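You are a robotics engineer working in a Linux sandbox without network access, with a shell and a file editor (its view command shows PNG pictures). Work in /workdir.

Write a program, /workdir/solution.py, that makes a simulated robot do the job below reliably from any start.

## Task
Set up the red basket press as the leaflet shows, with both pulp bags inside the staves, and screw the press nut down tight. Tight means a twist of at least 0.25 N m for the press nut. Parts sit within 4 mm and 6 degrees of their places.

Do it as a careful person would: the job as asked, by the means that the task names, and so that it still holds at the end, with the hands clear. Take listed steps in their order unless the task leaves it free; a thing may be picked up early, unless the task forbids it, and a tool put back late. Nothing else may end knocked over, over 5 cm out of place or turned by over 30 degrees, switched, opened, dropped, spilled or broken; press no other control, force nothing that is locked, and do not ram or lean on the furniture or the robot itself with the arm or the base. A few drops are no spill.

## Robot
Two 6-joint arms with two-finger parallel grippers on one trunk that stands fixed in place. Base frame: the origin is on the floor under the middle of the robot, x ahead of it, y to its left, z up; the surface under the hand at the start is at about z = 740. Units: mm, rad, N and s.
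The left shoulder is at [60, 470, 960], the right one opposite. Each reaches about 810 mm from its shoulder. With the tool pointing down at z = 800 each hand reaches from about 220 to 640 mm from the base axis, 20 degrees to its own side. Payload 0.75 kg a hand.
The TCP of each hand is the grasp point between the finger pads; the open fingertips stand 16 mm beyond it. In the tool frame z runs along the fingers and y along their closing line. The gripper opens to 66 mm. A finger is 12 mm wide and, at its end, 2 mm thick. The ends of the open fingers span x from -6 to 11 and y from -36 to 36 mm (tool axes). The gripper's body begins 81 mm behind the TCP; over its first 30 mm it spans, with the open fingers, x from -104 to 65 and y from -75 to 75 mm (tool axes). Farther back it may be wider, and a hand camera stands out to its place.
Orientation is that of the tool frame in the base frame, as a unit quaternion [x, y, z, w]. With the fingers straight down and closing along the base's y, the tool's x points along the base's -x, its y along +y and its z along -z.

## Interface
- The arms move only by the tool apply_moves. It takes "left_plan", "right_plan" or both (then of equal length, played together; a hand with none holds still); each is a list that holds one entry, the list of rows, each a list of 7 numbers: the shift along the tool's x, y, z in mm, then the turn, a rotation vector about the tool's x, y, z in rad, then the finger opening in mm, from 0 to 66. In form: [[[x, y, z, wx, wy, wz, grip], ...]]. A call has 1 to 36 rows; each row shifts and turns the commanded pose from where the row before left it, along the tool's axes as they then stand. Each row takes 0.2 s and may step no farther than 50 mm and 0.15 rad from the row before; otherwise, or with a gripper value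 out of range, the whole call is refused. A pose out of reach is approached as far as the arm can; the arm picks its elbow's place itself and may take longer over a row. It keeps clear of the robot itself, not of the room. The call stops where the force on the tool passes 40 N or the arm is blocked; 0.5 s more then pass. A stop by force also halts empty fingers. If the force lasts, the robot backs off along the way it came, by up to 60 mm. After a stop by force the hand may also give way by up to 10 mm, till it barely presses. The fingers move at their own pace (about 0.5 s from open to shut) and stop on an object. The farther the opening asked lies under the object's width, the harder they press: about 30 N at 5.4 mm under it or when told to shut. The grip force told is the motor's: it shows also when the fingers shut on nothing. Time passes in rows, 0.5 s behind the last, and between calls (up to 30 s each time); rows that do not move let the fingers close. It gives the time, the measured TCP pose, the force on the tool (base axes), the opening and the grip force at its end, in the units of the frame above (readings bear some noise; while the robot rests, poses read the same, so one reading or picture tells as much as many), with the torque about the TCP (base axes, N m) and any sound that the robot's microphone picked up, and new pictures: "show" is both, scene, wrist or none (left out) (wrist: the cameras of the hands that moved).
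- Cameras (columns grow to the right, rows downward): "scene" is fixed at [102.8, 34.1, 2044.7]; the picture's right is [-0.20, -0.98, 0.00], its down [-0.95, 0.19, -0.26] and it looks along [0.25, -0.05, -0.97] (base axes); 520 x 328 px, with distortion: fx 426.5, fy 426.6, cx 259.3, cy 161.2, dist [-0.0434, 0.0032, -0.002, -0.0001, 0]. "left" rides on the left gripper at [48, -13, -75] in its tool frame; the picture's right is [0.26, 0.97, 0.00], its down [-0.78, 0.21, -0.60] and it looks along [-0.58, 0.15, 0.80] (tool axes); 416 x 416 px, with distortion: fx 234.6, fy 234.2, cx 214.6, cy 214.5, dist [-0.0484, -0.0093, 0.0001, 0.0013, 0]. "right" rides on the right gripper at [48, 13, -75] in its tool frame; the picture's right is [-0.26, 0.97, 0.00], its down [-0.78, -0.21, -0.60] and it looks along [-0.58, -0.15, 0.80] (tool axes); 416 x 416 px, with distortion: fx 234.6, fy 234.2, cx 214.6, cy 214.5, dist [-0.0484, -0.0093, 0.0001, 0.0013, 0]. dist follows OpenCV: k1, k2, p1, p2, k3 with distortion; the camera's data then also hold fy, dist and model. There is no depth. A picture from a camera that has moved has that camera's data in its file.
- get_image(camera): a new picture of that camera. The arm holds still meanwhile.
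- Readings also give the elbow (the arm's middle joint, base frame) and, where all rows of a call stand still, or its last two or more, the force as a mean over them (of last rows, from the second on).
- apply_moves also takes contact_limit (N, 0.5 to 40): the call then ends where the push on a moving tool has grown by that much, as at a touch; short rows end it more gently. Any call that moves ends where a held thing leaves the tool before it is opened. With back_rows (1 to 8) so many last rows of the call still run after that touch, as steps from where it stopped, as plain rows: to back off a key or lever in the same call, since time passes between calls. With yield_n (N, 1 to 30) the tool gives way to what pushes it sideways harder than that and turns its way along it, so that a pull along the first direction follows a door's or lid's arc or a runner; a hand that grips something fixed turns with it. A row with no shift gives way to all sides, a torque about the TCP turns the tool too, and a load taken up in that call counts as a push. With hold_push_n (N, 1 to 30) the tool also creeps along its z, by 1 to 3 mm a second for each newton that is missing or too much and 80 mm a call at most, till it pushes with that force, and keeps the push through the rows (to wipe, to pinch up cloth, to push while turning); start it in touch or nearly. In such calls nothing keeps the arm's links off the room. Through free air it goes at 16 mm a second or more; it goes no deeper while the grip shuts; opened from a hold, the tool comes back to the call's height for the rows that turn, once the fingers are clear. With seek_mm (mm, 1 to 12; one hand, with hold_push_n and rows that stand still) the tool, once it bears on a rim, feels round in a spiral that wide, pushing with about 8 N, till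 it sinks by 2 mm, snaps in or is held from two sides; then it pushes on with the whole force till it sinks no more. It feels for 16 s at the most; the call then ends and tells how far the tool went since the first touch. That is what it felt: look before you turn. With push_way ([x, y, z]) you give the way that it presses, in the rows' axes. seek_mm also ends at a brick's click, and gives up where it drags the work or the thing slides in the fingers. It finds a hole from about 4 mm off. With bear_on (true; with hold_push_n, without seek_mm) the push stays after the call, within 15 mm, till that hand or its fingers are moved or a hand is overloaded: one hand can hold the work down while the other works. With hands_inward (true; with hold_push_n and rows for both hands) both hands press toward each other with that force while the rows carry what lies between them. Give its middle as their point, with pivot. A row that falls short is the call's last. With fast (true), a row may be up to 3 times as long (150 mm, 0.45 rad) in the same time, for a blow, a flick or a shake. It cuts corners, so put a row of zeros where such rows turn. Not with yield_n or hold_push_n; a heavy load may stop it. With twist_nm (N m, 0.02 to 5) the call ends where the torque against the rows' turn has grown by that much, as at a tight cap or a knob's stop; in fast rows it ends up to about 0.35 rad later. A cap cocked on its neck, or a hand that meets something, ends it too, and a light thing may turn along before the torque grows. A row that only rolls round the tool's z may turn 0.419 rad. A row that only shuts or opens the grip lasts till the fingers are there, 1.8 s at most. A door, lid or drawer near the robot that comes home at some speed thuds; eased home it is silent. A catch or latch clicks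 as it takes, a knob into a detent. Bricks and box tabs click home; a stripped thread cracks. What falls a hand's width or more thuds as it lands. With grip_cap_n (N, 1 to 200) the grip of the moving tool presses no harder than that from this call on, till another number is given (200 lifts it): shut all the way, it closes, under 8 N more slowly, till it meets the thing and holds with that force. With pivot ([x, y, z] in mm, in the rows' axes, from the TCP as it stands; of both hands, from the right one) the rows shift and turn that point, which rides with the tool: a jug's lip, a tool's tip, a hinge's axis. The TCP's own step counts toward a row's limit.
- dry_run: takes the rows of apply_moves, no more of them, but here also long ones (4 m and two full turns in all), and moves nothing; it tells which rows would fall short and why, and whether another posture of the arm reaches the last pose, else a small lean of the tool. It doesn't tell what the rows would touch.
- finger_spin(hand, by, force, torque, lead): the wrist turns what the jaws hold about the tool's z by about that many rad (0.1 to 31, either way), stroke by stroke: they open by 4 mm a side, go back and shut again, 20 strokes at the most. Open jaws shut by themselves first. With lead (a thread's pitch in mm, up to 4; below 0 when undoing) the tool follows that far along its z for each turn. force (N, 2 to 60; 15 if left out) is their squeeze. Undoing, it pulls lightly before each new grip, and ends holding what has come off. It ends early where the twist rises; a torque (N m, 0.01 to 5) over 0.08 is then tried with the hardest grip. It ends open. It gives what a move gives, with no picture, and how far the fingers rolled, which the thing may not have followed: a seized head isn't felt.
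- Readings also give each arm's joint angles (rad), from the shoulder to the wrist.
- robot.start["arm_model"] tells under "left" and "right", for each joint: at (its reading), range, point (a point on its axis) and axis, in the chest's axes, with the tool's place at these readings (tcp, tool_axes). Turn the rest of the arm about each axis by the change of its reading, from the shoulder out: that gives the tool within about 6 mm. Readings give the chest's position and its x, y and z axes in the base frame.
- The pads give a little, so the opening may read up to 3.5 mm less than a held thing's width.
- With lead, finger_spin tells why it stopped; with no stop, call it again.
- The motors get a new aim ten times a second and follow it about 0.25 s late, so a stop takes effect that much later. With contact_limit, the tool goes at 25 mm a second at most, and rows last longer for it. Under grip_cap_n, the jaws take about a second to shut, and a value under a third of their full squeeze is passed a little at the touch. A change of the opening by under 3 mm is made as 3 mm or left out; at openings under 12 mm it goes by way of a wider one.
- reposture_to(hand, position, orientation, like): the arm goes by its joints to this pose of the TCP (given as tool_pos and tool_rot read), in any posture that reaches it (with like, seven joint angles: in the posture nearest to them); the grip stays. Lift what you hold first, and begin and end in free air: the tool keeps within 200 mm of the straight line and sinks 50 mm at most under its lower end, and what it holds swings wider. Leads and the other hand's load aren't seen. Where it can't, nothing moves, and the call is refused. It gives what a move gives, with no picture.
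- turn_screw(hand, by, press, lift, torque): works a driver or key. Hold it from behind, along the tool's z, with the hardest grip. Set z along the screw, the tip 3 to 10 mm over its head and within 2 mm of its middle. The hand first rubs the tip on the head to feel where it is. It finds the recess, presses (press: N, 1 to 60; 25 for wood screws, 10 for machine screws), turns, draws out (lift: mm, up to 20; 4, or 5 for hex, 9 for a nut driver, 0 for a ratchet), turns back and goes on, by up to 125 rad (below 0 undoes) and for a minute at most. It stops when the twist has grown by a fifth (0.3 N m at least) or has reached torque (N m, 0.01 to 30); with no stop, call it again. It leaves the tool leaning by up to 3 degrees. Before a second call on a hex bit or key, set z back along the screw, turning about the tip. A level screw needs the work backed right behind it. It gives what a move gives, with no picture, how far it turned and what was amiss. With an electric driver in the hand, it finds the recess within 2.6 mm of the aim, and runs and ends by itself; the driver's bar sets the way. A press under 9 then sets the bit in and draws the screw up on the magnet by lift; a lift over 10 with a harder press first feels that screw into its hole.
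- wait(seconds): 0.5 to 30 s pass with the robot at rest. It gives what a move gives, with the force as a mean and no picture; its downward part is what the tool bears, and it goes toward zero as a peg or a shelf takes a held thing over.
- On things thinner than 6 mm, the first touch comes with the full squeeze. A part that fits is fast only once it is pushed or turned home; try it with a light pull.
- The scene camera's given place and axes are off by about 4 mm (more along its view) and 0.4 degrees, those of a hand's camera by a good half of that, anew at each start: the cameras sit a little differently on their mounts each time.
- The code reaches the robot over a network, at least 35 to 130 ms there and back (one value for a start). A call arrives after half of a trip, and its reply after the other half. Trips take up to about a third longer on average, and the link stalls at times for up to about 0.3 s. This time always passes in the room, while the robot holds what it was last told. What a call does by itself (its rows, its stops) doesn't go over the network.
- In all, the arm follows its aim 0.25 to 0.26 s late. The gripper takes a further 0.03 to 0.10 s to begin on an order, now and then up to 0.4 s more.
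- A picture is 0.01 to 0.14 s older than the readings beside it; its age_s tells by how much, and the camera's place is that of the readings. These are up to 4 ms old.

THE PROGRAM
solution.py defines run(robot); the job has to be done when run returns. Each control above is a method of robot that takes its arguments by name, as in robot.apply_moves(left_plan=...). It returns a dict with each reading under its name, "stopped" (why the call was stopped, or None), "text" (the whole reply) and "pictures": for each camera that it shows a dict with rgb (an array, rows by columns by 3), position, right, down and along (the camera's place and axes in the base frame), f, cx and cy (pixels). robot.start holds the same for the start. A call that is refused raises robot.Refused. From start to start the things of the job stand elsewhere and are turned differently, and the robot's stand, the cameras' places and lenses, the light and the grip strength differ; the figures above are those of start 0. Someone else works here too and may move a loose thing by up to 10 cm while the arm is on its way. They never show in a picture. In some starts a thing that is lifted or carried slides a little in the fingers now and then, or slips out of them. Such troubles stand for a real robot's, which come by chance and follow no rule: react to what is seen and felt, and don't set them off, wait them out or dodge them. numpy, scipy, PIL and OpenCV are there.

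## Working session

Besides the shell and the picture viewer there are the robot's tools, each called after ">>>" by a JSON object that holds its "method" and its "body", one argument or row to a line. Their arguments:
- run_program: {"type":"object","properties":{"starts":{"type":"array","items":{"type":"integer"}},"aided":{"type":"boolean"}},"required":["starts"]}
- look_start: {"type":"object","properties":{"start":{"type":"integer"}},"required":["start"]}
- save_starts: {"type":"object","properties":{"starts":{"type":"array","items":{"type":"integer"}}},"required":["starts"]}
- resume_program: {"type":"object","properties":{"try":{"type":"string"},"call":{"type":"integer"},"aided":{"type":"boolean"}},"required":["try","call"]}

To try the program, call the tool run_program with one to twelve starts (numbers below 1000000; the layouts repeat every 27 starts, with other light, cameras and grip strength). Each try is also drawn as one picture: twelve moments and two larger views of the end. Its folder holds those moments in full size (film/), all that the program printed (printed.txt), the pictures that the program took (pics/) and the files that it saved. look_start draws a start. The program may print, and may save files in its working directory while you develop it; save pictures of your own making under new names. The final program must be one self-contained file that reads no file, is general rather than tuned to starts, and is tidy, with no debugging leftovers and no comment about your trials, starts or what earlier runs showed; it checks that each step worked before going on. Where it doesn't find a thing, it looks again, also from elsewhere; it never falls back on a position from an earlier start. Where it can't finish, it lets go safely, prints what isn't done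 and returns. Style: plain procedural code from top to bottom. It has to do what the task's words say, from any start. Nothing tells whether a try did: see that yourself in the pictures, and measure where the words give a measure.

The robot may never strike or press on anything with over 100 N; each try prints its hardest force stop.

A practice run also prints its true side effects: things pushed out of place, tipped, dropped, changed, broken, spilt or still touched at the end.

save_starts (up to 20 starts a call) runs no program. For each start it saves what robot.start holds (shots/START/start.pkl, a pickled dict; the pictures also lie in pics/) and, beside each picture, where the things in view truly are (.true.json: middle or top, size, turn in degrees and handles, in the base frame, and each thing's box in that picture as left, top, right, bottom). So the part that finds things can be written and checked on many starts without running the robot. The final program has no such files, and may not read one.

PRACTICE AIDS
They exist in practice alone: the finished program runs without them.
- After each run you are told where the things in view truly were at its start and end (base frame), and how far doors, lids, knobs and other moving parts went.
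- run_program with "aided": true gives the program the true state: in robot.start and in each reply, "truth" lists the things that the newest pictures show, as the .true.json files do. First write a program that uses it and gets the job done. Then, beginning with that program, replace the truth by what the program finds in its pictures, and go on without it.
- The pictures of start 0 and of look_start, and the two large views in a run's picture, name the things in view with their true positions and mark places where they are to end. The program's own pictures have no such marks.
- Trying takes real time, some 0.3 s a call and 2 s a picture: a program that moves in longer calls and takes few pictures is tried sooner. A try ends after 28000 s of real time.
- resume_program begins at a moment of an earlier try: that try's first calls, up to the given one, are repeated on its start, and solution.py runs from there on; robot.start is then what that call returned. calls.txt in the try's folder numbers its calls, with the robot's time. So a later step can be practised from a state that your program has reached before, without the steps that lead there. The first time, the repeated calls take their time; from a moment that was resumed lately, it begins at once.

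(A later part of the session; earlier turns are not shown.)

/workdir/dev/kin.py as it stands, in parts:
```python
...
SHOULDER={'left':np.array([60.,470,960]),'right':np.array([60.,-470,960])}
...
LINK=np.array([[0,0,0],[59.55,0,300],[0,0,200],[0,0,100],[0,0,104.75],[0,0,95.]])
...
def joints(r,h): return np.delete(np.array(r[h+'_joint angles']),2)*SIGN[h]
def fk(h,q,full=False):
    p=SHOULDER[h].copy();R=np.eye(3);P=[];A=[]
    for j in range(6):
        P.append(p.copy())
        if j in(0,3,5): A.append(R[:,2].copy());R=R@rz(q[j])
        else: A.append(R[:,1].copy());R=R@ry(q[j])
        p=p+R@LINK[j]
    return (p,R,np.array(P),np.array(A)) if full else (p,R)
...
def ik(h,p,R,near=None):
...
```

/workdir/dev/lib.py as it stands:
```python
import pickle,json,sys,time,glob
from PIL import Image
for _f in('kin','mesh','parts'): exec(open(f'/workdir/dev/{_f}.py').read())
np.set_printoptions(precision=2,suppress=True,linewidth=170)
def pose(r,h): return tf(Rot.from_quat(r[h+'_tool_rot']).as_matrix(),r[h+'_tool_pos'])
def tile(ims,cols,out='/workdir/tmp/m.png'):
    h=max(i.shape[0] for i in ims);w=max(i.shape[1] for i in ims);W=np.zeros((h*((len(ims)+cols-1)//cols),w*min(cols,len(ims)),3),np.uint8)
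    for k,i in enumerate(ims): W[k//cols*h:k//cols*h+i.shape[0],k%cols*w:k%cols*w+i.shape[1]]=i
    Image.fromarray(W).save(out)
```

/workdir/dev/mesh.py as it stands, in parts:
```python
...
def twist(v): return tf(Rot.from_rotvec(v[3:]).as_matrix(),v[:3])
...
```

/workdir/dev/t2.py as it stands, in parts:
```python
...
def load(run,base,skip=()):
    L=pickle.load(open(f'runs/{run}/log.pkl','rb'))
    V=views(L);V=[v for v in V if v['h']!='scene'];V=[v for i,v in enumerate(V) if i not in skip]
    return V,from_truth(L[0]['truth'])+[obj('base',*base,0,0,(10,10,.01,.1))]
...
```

```bash
cd /workdir
sed -i 's/Rt=95.5,wt=3.5,ht=45.5,hb=28.,hf=30.,ao=65.4,ai=47.6,hr=56.,rs=56.,sw=22.,st=10.9,rib=9.,hrib=42.,rsp=6.,hs=188.,rb=117.,hbolt=7./Rt=95.9,wt=3.1,ht=45.3,hb=28.5,hf=30.,ao=65.5,ai=47.8,hr=56.,rs=56.5,sw=22.2,st=10.8,rib=9.,hrib=42.,rsp=5.8,hs=192.,rb=117.,hbolt=7./; s/rl=222.,rw=150.,rh=28.,rt=8.,rr=28./rl=229.,rw=155.,rh=30.,rt=8.,rr=31./' dev/parts.py
cat > dev/t4.py <<'EOF'
exec(open('/workdir/dev/lib.py').read())
from scipy.optimize import least_squares
MASS=[(1,[20,0,200],.79),(2,[0,0,105],.32),(3,[0,0,50],.41),(4,[0,0,45],.11),(5,[-10,0,100],.6)]
def grav(h,q):
    p=SHOULDER[h].copy();R=np.eye(3);P=[];A=[];tau=np.zeros(6)
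    for j in range(6):
        P.append(p.copy());A.append(R[:,2 if j in(0,3,5) else 1].copy());R=R@(rz if j in(0,3,5) else ry)(q[j])
        for k,c,m in MASS:
            if k==j:
                cm=p+R@(np.array(c)-([0,0,104.75-20] if j==5 else 0)+(0 if j!=5 else np.array([0,0,0])))
                for i in range(j+1): tau[i]+=A[i]@np.cross(cm-P[i],[0,0,-9.81*m])/1000
        p=p+R@LINK[j]
    return tau
def vec(T): return np.r_[T[:3,3],Rot.from_matrix(T[:3,:3]).as_rotvec()]
def data(run,h):
    D,O,V,S=pickle.load(open(f'tmp/ba{run}.pkl','rb'));out=[]
    L=pickle.load(open(f'runs/{run}/log.pkl','rb'));prev={L[i]['t']:L[i-1] for i in range(1,len(L))}
    for v in V:
        if v['h']!=h: continue
        b=[a for a in v['q'] if a[0]=='base']
        if not b or b[0][1]<250 or b[0][2]<.6: continue
        q=ik(h,pose(v['r'],h)[:3,3],pose(v['r'],h)[:3,:3],joints(v['r'],h))
        out.append(dict(q=q,T=v['T'],T0=v['T0'],M=inv(v['tool']),g=grav(h,q),d=q-joints(prev[v['r']['t']],h),C=np.linalg.inv(v['H']),tool=pose(v['r'],h),qc=v['r']['cmd'][3]))
    return out
if __name__=='__main__':
  for run in('007_start3','007_start4','007_start22'):
    for h in('right','left'):
        X=data(run,h);print(run,h,len(X),'raw rms',np.sqrt(np.mean([vec(inv(x['T0'])@x['T'])**2 for x in X],0))*[1,1,1,57.3,57.3,57.3])
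        for name,feat in(('off',lambda x:[np.ones(6)]),('off+g',lambda x:[np.ones(6),x['g']]),('off+g+sg',lambda x:[np.ones(6),x['g'],np.tanh(x['g']/.03)]),('off+g+dir',lambda x:[np.ones(6),x['g'],np.tanh(x['d']/.02)]),('off+g+q',lambda x:[np.ones(6),x['g'],x['q']]),('off+g+sincos',lambda x:[np.ones(6),x['g'],np.sin(x['q']),np.cos(x['q'])])):
            F=[np.array(feat(x)) for x in X];k=len(F[0])
            def res(p):
                return np.array([vec(inv(tf(*fk(h,x['q']+(f*p[6:].reshape(k,6)).sum(0)/57.3)[::-1])@x['M']@twist(p[:6]*[1,1,1,1/57.3,1/57.3,1/57.3]))@x['T'])*[1,1,1,57.3,57.3,57.3] for x,f in zip(X,F)])
            p=least_squares(lambda p:np.r_[(res(p)/[1,1,1,.2,.2,.2]).ravel(),p/np.r_[3,3,3,.4,.4,.4,np.full(6*k,5)]],np.zeros(6+6*k),loss='soft_l1',f_scale=2,max_nfev=12).x
            print('  ',name,np.median(np.abs(res(p)),0)*1.48,*( [p[:6],*p[6:].reshape(k,6)] if name in('off','off+g+sg') else []))
EOF
export OMP_NUM_THREADS=1 OPENBLAS_NUM_THREADS=1; time python3 dev/t4.py
```

```text
007_start3 right 41 raw rms [2.2  2.75 1.13 1.43 1.36 3.54]
   off [0.53 0.79 0.56 0.07 0.11 0.05] [ 1.21  1.55 -0.66 -0.18  0.31  0.19] [ 0.8   0.36 -0.35 -2.57  0.8  -1.81]
   off+g [0.5  0.75 0.54 0.09 0.12 0.05]
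   off+g+sg [0.45 0.73 0.54 0.08 0.14 0.05] [ 1.14  1.24 -0.05 -0.2   0.31  0.19] [ 0.81  0.14  0.5  -2.57  0.83 -1.81] [ 0.    0.01 -0.41  0.05  0.23 -0.31] [0.   0.14 0.5  0.02 0.11 0.02]
   off+g+dir [0.48 0.77 0.62 0.08 0.11 0.05]
   off+g+q [0.55 0.68 0.45 0.06 0.11 0.05]
   off+g+sincos [0.52 0.67 0.51 0.05 0.12 0.06]
007_start3 left 41 raw rms [3.08 2.19 6.96 1.73 1.13 1.9 ]
   off [1.17 1.53 0.54 0.13 0.15 0.11] [ 0.08 -0.59 -5.11  0.21 -0.02 -0.01] [ 0.28 -0.49  0.15 -1.96 -1.34 -0.56]
   off+g [1.02 1.45 0.57 0.14 0.1  0.13]
   off+g+sg [0.98 1.45 0.6  0.14 0.09 0.12] [ 0.07 -0.68 -4.64  0.14 -0.05 -0.03] [ 0.27 -0.36  0.42 -1.92 -1.27 -0.57] [ 0.    0.03 -0.21 -0.33  0.14  1.23] [ 0.   -0.36  0.42  0.12  0.02  0.3 ]
   off+g+dir [1.08 1.52 0.49 0.16 0.09 0.13]
   off+g+q [0.76 1.49 0.43 0.15 0.09 0.12]
   off+g+sincos [0.87 1.27 0.34 0.15 0.09 0.11]
007_start4 right 39 raw rms [2.13 2.49 5.34 1.72 1.52 2.42]
   off [0.54 0.48 0.45 0.08 0.07 0.05] [ 1.88 -0.96 -3.92 -0.02  0.25  0.15] [ 1.2  -0.33  0.27 -3.53 -0.24  1.01]
   off+g [0.48 0.46 0.33 0.04 0.09 0.07]
   off+g+sg [0.49 0.5  0.34 0.04 0.08 0.06] [ 1.85 -1.03 -3.39 -0.06  0.25  0.15] [ 1.2  -0.27  0.37 -3.51 -0.17  1.01] [-0.    0.03 -0.14  0.52  0.24  0.41] [ 0.   -0.27  0.37  0.03 -0.01  0.04]
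   off+g+dir [0.46 0.38 0.36 0.06 0.07 0.05]
   off+g+q [0.33 0.44 0.36 0.05 0.06 0.05]
   off+g+sincos [0.34 0.35 0.35 0.04 0.07 0.03]
007_start4 left 48 raw rms [10.51  5.86  4.94  2.34  3.88  2.48]
   off [1.39 1.6  0.68 0.1  0.2  0.14] [ 2.89  0.94 -1.84  0.07  0.07  0.03] [ 1.33  0.73 -1.41 -2.67  3.06  6.2 ]
   off+g [1.43 1.47 0.81 0.18 0.2  0.15]
   off+g+sg [1.53 1.48 0.78 0.2  0.2  0.16] [ 2.81  0.94 -2.07  0.04  0.05  0.02] [ 1.32  0.54 -0.52 -2.64  3.06  6.16] [-0.   -0.04 -0.13 -0.74  0.44 -3.19] [ 0.    0.54 -0.52  0.13 -0.06  0.22]
   off+g+dir [1.53 1.32 0.7  0.18 0.21 0.18]
   off+g+q [1.43 0.9  0.64 0.14 0.21 0.21]
   off+g+sincos [1.46 0.9  0.55 0.14 0.23 0.2 ]
007_start22 right 46 raw rms [5.06 2.83 1.65 0.82 2.48 2.17]
   off [0.82 0.8  0.82 0.13 0.13 0.06] [-0.13 -0.23  2.8  -0.13  0.02  0.03] [-0.7  -0.3   0.28  1.07 -0.22 -4.03]
   off+g [0.75 0.75 0.91 0.14 0.13 0.07]
   off+g+sg [0.72 0.76 0.82 0.12 0.14 0.08] [-0.13 -0.4   3.12 -0.16 -0.    0.01] [-0.71 -0.09  0.15  1.1  -0.17 -4.02] [ 0.   -0.02 -0.03  0.54 -0.4   0.58] [-0.   -0.09  0.15 -0.    0.14  0.27]
   off+g+dir [0.77 0.79 0.87 0.12 0.14 0.08]
   off+g+q [0.81 0.68 0.82 0.1  0.12 0.09]
   off+g+sincos [0.75 0.69 0.63 0.08 0.11 0.1 ]
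007_start22 left 46 raw rms [3.33 5.6  9.81 2.33 1.81 3.34]
   off [1.57 1.24 1.31 0.21 0.22 0.15] [-0.15  3.35 -7.53  0.2  -0.03  0.  ] [ 0.95 -0.59  0.32 -4.17 -1.12  0.4 ]
   off+g [1.63 1.44 1.02 0.22 0.2  0.12]
   off+g+sg [1.63 1.41 0.99 0.18 0.22 0.17] [-0.13  3.34 -7.5   0.22 -0.04 -0.01] [ 0.95 -0.42 -0.37 -4.18 -1.1   0.39] [ 0.    0.03  0.32 -0.4  -0.39  1.7 ] [-0.   -0.42 -0.37  0.14  0.01 -0.08]
   off+g+dir [1.49 1.46 1.24 0.23 0.19 0.13]
   off+g+q [1.58 1.43 1.05 0.21 0.21 0.14]
   off+g+sincos [1.34 1.4  0.98 0.2  0.24 0.1 ]
real	0m31.168s
user	0m30.551s
sys	0m0.511s
```

```bash
cd /workdir
cat > dev/t5.py <<'EOF'
exec(open('/workdir/dev/t4.py').read().split("if __name__")[0])
for run in('007_start3','007_start4','007_start22'):
    L=pickle.load(open(f'runs/{run}/log.pkl','rb'))
    for h in('right','left'):
        X=[];pq=None
        for r in L[1:-64]:
            if r['cmd'][0]!=h: continue
            T=pose(r,h);q=ik(h,T[:3,3],T[:3,:3],joints(r,h))
            if pq is not None and 'pictures' in r and r['pictures']: X.append((q,r['cmd'][3],r['cmd'][3]-pq,grav(h,q)))
            pq=r['cmd'][3]
        def lag(p):
            out=[]
            for q,qc,d,g in X:
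                T=twist(p[:6]*[1,1,1,.001,.001,.001])@tf(*fk(h,qc)[::-1]);qq=ik(h,T[:3,3],T[:3,:3],qc)
                out.append(((qq if qq is not None else qc)-q)*1000-(p[6:12]*np.sign(d)+p[12:18]*g)) 
            return np.array(out)
        ok=np.array([np.abs(x[2])>.05 for x in X])
        p=least_squares(lambda p:np.r_[(lag(p)*ok).ravel(),p/20],np.zeros(18),loss='soft_l1',f_scale=2,max_nfev=10).x
        e=np.where(ok,lag(p),np.nan);print(run,h,'E',p[:6],'w',p[6:12],'g',p[12:18],'res',np.nanmedian(np.abs(e),0)*1.48)
EOF
python3 dev/t5.py
```

```text
007_start3 right E [ 10.8   22.16   9.06  22.11 -10.99  -0.56] w [ 2.81 11.47  8.8   2.53  2.26  4.61] g [ 0.   -3.17 -2.29 -4.33  8.06 15.08] res [2.64 4.67 5.18 3.15 3.86 3.38]
007_start3 left E [ 18.78  12.54  -6.62  10.71 -18.52   0.24] w [ 3.25 12.    5.43  2.27  2.22  7.31] g [ -0.    -4.15  -2.04 -13.79 -15.2    8.78] res [2.79 3.32 4.69 2.04 5.15 4.29]
007_start4 right E [ 8.08 16.59  6.34 16.13 -7.93 -1.34] w [3.42 9.94 7.61 2.81 2.27 5.69] g [  0.    -2.79  -1.56  -1.22 -10.25 -32.24] res [3.61 5.89 6.43 3.33 3.95 3.83]
007_start4 left E [ 15.93 -19.01   7.26 -17.33 -15.65  -1.75] w [ 3.07 11.18  8.62  2.56  2.16  5.74] g [ -0.    -3.04  -4.16 -11.09  12.89  37.07] res [3.96 4.62 7.8  3.06 6.88 4.67]
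007_start22 right E [10.46 22.47  7.4  20.7  -9.97 -0.32] w [ 4.86 11.01  9.41  3.18  1.4   5.41] g [ -0.    -2.66  -2.86  -9.71 -20.35 -19.52] res [2.5  2.73 3.37 2.4  4.08 3.47]
007_start22 left E [  6.44 -14.58   4.42 -12.15  -4.74   0.44] w [ 2.37 10.06  7.7   2.75  1.65  4.22] g [ 0.   -0.94 -3.83 -1.97 -3.88  0.48] res [2.93 2.81 4.08 4.59 3.31 3.26]
```

```bash
cd /workdir; cat > dev/t5.py <<'EOF'
exec(open('/workdir/dev/t4.py').read().split("if __name__")[0])
L=pickle.load(open(f'runs/007_start4/log.pkl','rb'));h='right';pq=None
print(L[0]['right_tool_pos'],L[0]['right_tool_rot'])
for r in L[1:46]:
    if r['cmd'][0]!=h: continue
    T=pose(r,h);q=ik(h,T[:3,3],T[:3,:3],joints(r,h));qc=r['cmd'][3]
    if pq is not None:
        s=np.sign(qc-pq)*(np.abs(qc-pq)>.03);Tl=tf(*fk(h,q+s*np.array([3,10.5,8,2.6,2,5.5])/1000)[::-1]);Tc=tf(r['cmd'][2],r['cmd'][1])
        print(s.astype(int),Tl[:3,3]-Tc[:3,3],(Rot.from_matrix(Tl[:3,:3]@Tc[:3,:3].T).as_rotvec()*1000).round(),(qc).round(1),'pic' if r['pictures'] else '')
    pq=qc
EOF
python3 dev/t5.py
```

```text
[265.9, -114.0, 1084.0] [-0.004, 1.0, -0.008, -0.005]
[ 1  1  1 -1 -1 -1] [-1.88 -0.37 -0.04] [ 2.  7. -5.] [ 0.6 -0.2  2.4 -0.1  0.6 -0.5] pic
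[-1  1 -1 -1  1 -1] [-3.44  0.11 -2.99] [ 6. 11.  0.] [ 0.5  0.2  1.3 -0.1  1.7 -1.1] pic
[ 1 -1  1  1 -1  1] [-0.06 -0.94 -2.36] [ 0.  6. -0.] [ 0.8  0.1  1.5 -0.1  1.5 -0.1] pic
[-1  1 -1  1  1  1] [ 2.83 -1.67 -3.91] [ 2. 12. -5.] [ 0.7  0.6  1.  -0.   1.8 -0. ] pic
[ 1 -1  1 -1 -1  1] [ 2.32 -3.06  0.66] [-3.  6. -5.] [ 1.1  0.1  1.8 -0.1  1.   0.9] pic
[-1  1 -1  1  1 -1] [ 0.08 -1.92 -0.23] [-0.  3. -5.] [0.8 0.2 1.4 0.  1.6 0.4] pic
[ 1  1 -1 -1 -1  1] [ 4.04  2.01 -1.37] [-4.  2. -3.] [ 1.1  0.6  1.  -0.1  1.6  1.3] pic
[-1 -1  1  1 -1 -1] [ 1.06 -0.07 -1.81] [11. 11.  3.] [ 0.5 -0.   1.7  0.   1.4 -0.8] pic
[-1  0  0  0  0  0] [ 3.43 -1.06 -3.87] [ 9. 11. -4.] [ 0.5 -0.   1.7  0.   1.4 -0.8] 
[1 0 0 0 0 0] [ 2.82 -1.47 -3.57] [ 6. 14. -2.] [ 0.5 -0.   1.7  0.   1.4 -0.8] pic
[ 0 -1  0  0  0  0] [ 2.2  -3.25 -0.14] [  7.   4. -10.] [ 0.5 -0.   1.7  0.   1.4 -0.8] 
[0 1 0 0 0 0] [ 1.81 -2.59 -1.91] [ 6.  7. -7.] [ 0.5 -0.   1.7  0.   1.4 -0.8] pic
[0 0 0 1 0 0] [ 1.44 -3.62  1.97] [ 9. -3. -9.] [ 0.5 -0.   1.7  0.2  1.4 -0.8] 
[ 0  0  0 -1  0  0] [ 1.1  -2.39  0.61] [13.  2. -5.] [ 0.5 -0.   1.7  0.   1.4 -0.8] pic
[0 0 0 0 0 1] [ 0.96 -2.04  0.53] [11.  1. -5.] [ 0.5 -0.   1.7  0.   1.4 -0.7] 
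[ 0  0  0  0  0 -1] [ 0.36 -2.04  0.13] [11.  5. -7.] [ 0.5 -0.   1.7  0.   1.4 -0.8] pic
[-1  0 -1  0 -1 -1] [-2.76 -0.58  1.01] [10. -2. -3.] [ 0.4  0.   1.6  0.1  1.4 -1.1] pic
[-1  1 -1  0  1 -1] [-0.79 -0.7  -4.19] [ 7. 14.  1.] [ 0.4  0.4  1.2  0.   1.5 -1.7] pic
[ 1  1 -1 -1  1  1] [ 0.06 -0.76 -4.6 ] [ 6.  9. -5.] [ 0.6  0.5  0.9 -0.1  1.9 -1.3] pic
[ 1 -1  1  1 -1  1] [-1.8  -0.8   1.98] [ 9.  1. -4.] [ 0.6 -0.3  2.3  0.3  0.9 -0.3] pic
[-1  1 -1  0  1 -1] [-4.69  0.68 -2.56] [10. 13.  0.] [ 0.3  0.3  1.6  0.3  1.2 -1.5] pic
[-1 -1  1  1  1  1] [-3.48  0.13 -1.58] [15.  7. -2.] [ 0.1 -0.1  1.9  0.3  1.3 -1.3] pic
[ 1  1 -1 -1  1 -1] [-1.57  1.52 -4.57] [ 9. 13. -2.] [ 0.3  0.2  1.5  0.2  1.3 -1.5] pic
[ 1  1 -1 -1  1  1] [-0.41  0.94 -1.9 ] [ 5. 10.  2.] [ 0.7  0.4  1.1 -0.1  1.8 -0.4] pic
[1 0 0 0 0 0] [-1.29 -1.33 -0.05] [ 8. 11. -2.] [ 0.8  0.4  1.1 -0.1  1.8 -0.4] 
[-1  0  0  0  0  0] [-1.57 -0.81 -0.05] [6. 9. 2.] [ 0.7  0.4  1.1 -0.1  1.8 -0.4] pic
[ 0 -1  0  0  0  0] [-1.52  0.77 -1.98] [7. 8. 1.] [ 0.7  0.4  1.1 -0.1  1.8 -0.4] 
[0 1 0 0 0 0] [-2.09  0.53 -0.63] [9. 4. 1.] [ 0.7  0.4  1.1 -0.1  1.8 -0.4] pic
[ 0  0  0 -1  0  0] [-2.57 -0.07 -0.02] [8. 8. 0.] [ 0.7  0.4  1.1 -0.3  1.8 -0.4] 
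[0 0 0 1 0 0] [-0.66  0.04  0.99] [7. 3. 1.] [ 0.7  0.4  1.1 -0.1  1.8 -0.4] pic
[0 0 0 0 0 1] [-1.43 -0.15  0.95] [ 4.  4. -1.] [ 0.7  0.4  1.1 -0.1  1.8 -0.3] 
[ 0  0  0  0  0 -1] [-1.83 -0.15  0.95] [ 6.  9. -1.] [ 0.7  0.4  1.1 -0.1  1.8 -0.4] pic
[-1 -1  1  1 -1 -1] [ 0.62  1.6  -2.01] [ 8. 16.  1.] [ 0.3  0.2  1.5  0.1  1.4 -1.5] pic
[-1  1 -1  1  0 -1] [ 2.87 -1.14 -2.58] [10.  9.  3.] [ 0.3  0.3  1.4  0.2  1.4 -1.6] pic
[ 1 -1  1  1 -1  1] [-0.01 -0.86 -4.58] [12. 15. -6.] [ 0.3  0.2  1.5  0.2  1.3 -1.4] pic
[ 1 -1  1  1 -1  1] [-1.71  0.16 -1.62] [ 9. 10. -3.] [ 0.5 -0.1  2.1  0.3  0.9 -0.5] pic
[ 1  1  0 -1 -1  1] [-0.72  2.53 -1.65] [ 5.  2. -5.] [ 0.9 -0.   2.1 -0.2  0.9  0.1] pic
[-1 -1  1  1  1 -1] [-2.42  1.37 -1.24] [ 9.  1. -2.] [ 0.8 -0.2  2.1 -0.   1.   0. ] pic
[ 0  1 -1 -1  1 -1] [ 0.84 -3.55 -2.38] [-0.  2. -7.] [ 0.8  0.1  1.4 -0.1  1.8 -0.2] pic
[-1  1  0  1 -1 -1] [-0.67 -2.97 -7.29] [ 0. 20. -2.] [ 0.4  0.3  1.3  0.1  1.5 -1.5] pic
[-1  0  0  0  0  0] [-0.2  -3.98 -1.81] [10. 12. -4.] [ 0.4  0.3  1.3  0.1  1.5 -1.5] 
[1 0 0 0 0 0] [ 0.33 -4.41 -1.81] [ 6.  9. -4.] [ 0.4  0.3  1.3  0.1  1.5 -1.5] pic
[ 0 -1  0  0  0  0] [ 1.73 -4.81 -5.97] [ 3. 17. -5.] [ 0.4  0.3  1.3  0.1  1.5 -1.5] 
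```

```bash
cd /workdir; ls; ls dev tmp runs; cat dev/kin.py
```

```text
dev
pics
runs
shots
solution.py
start0
tmp
dev:
ba.py
crop.py
e2.py
e3.py
e4.py
ex.py
k0.py
k1.py
kin.py
lib.py
mesh.py
mont.py
mv.py
parts.py
t1.py
t2.py
t3.py
t4.py
t5.py

runs:
002_start1
004_start0
005_start0
006_start11
007_start22
007_start3
007_start4

tmp:
a.txt
ba004_start0.pkl
ba006_start11.pkl
ba007_start22.pkl
ba007_start3.pkl
ba007_start4.pkl
ba11.pkl
m.png
m2.png
r0.png
scenes.png
import numpy as np, cv2
from scipy.spatial.transform import Rotation as Rot
SHOULDER={'left':np.array([60.,470,960]),'right':np.array([60.,-470,960])}
SIGN={'left':np.array([-1.,1,1,-1,1,-1]),'right':np.ones(6)}
LO=np.array([-3.054,-1.815,0.035,-3.054,-1.8326,-3.054]);HI=np.array([3.054,1.2217,3.1067,3.054,2.199,3.054])
LINK=np.array([[0,0,0],[59.55,0,300],[0,0,200],[0,0,100],[0,0,104.75],[0,0,95.]])
def rz(a): c,s=np.cos(a),np.sin(a); return np.array([[c,-s,0],[s,c,0],[0,0,1.]])
def ry(a): c,s=np.cos(a),np.sin(a); return np.array([[c,0,s],[0,1.,0],[-s,0,c]])
def rx(a): c,s=np.cos(a),np.sin(a); return np.array([[1.,0,0],[0,c,-s],[0,s,c]])
def joints(r,h): return np.delete(np.array(r[h+'_joint angles']),2)*SIGN[h]
def fk(h,q,full=False):
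    p=SHOULDER[h].copy();R=np.eye(3);P=[];A=[]
    for j in range(6):
        P.append(p.copy())
        if j in(0,3,5): A.append(R[:,2].copy());R=R@rz(q[j])
        else: A.append(R[:,1].copy());R=R@ry(q[j])
        p=p+R@LINK[j]
    return (p,R,np.array(P),np.array(A)) if full else (p,R)
def jac(h,q):
    p,R,P,A=fk(h,q,True)
    return np.r_[np.cross(A,p-P).T,A.T]
L1=np.hypot(59.55,300);A1=np.arctan2(59.55,300)
def ik(h,p,R,near=None):
    w=p-199.75*R[:,2]-SHOULDER[h]
    q0=np.arctan2(w[1],w[0]);r=np.hypot(w[0],w[1]);d=np.linalg.norm(w)
    c=(d*d-L1*L1-300**2)/(2*L1*300)
    if abs(c)>1: return None
    e=np.arccos(c);q2=e+A1
    q1=np.arctan2(r,w[2])-np.arctan2(300*np.sin(e),L1+300*np.cos(e))-A1
    M=(rz(q0)@ry(q1+q2)).T@R
    q4=np.arccos(np.clip(M[2,2],-1,1));q3=np.arctan2(M[1,2],M[0,2]);q5=np.arctan2(M[2,1],-M[2,0])
    a=np.array([q0,q1,q2,q3,q4,q5])
    if near is not None:
        b=a.copy();b[4]*=-1;b[3]-=np.pi*np.sign(b[3]);b[5]-=np.pi*np.sign(b[5])
        if np.abs(b-near).sum()<np.abs(a-near).sum(): return b
    return a
def K_of(c): return np.array([[c['f'],0,c['cx']],[0,c.get('fy',c['f']),c['cy']],[0,0,1.]])
def camR(c):
    M=np.array([c['right'],c['down'],c['along']]).T
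    u,_,v=np.linalg.svd(M);return u@v
def project(c,P,R=None,p=None):
    R=camR(c) if R is None else R;p=np.array(c['position']) if p is None else p
    X=(np.asarray(P,float)-p)@R
    x=X[...,0]/X[...,2];y=X[...,1]/X[...,2];k1,k2,p1,p2,k3=c['dist'];r2=x*x+y*y;g=1+r2*(k1+r2*(k2+r2*k3))
    return np.stack([c['f']*(x*g+2*p1*x*y+p2*(r2+2*x*x))+c['cx'],c['fy']*(y*g+p1*(r2+2*y*y)+2*p2*x*y)+c['cy']],-1)
def rays(c,uv,R=None):
    R=camR(c) if R is None else R
    n=cv2.undistortPoints(np.asarray(uv,float).reshape(-1,1,2),K_of(c),np.array(c['dist'],float)).reshape(-1,2)
    return np.c_[n,np.ones(len(n))]@R.T
def onplane(c,uv,z,R=None,p=None):
    p=np.array(c['position']) if p is None else p
    d=rays(c,uv,R);return p+d*((z-p[2])/d[:,2])[:,None]
def ortho(c,z,x0,x1,y0,y1,s=1.,R=None,p=None):
    xs=np.arange(x1,x0,-s);ys=np.arange(y1,y0,-s)
    X,Y=np.meshgrid(xs,ys,indexing='ij')
    uv=project(c,np.stack([X,Y,np.full_like(X,z)],-1),R,p).astype(np.float32)
    return cv2.remap(c['rgb'],uv[...,0],uv[...,1],cv2.INTER_CUBIC)
```

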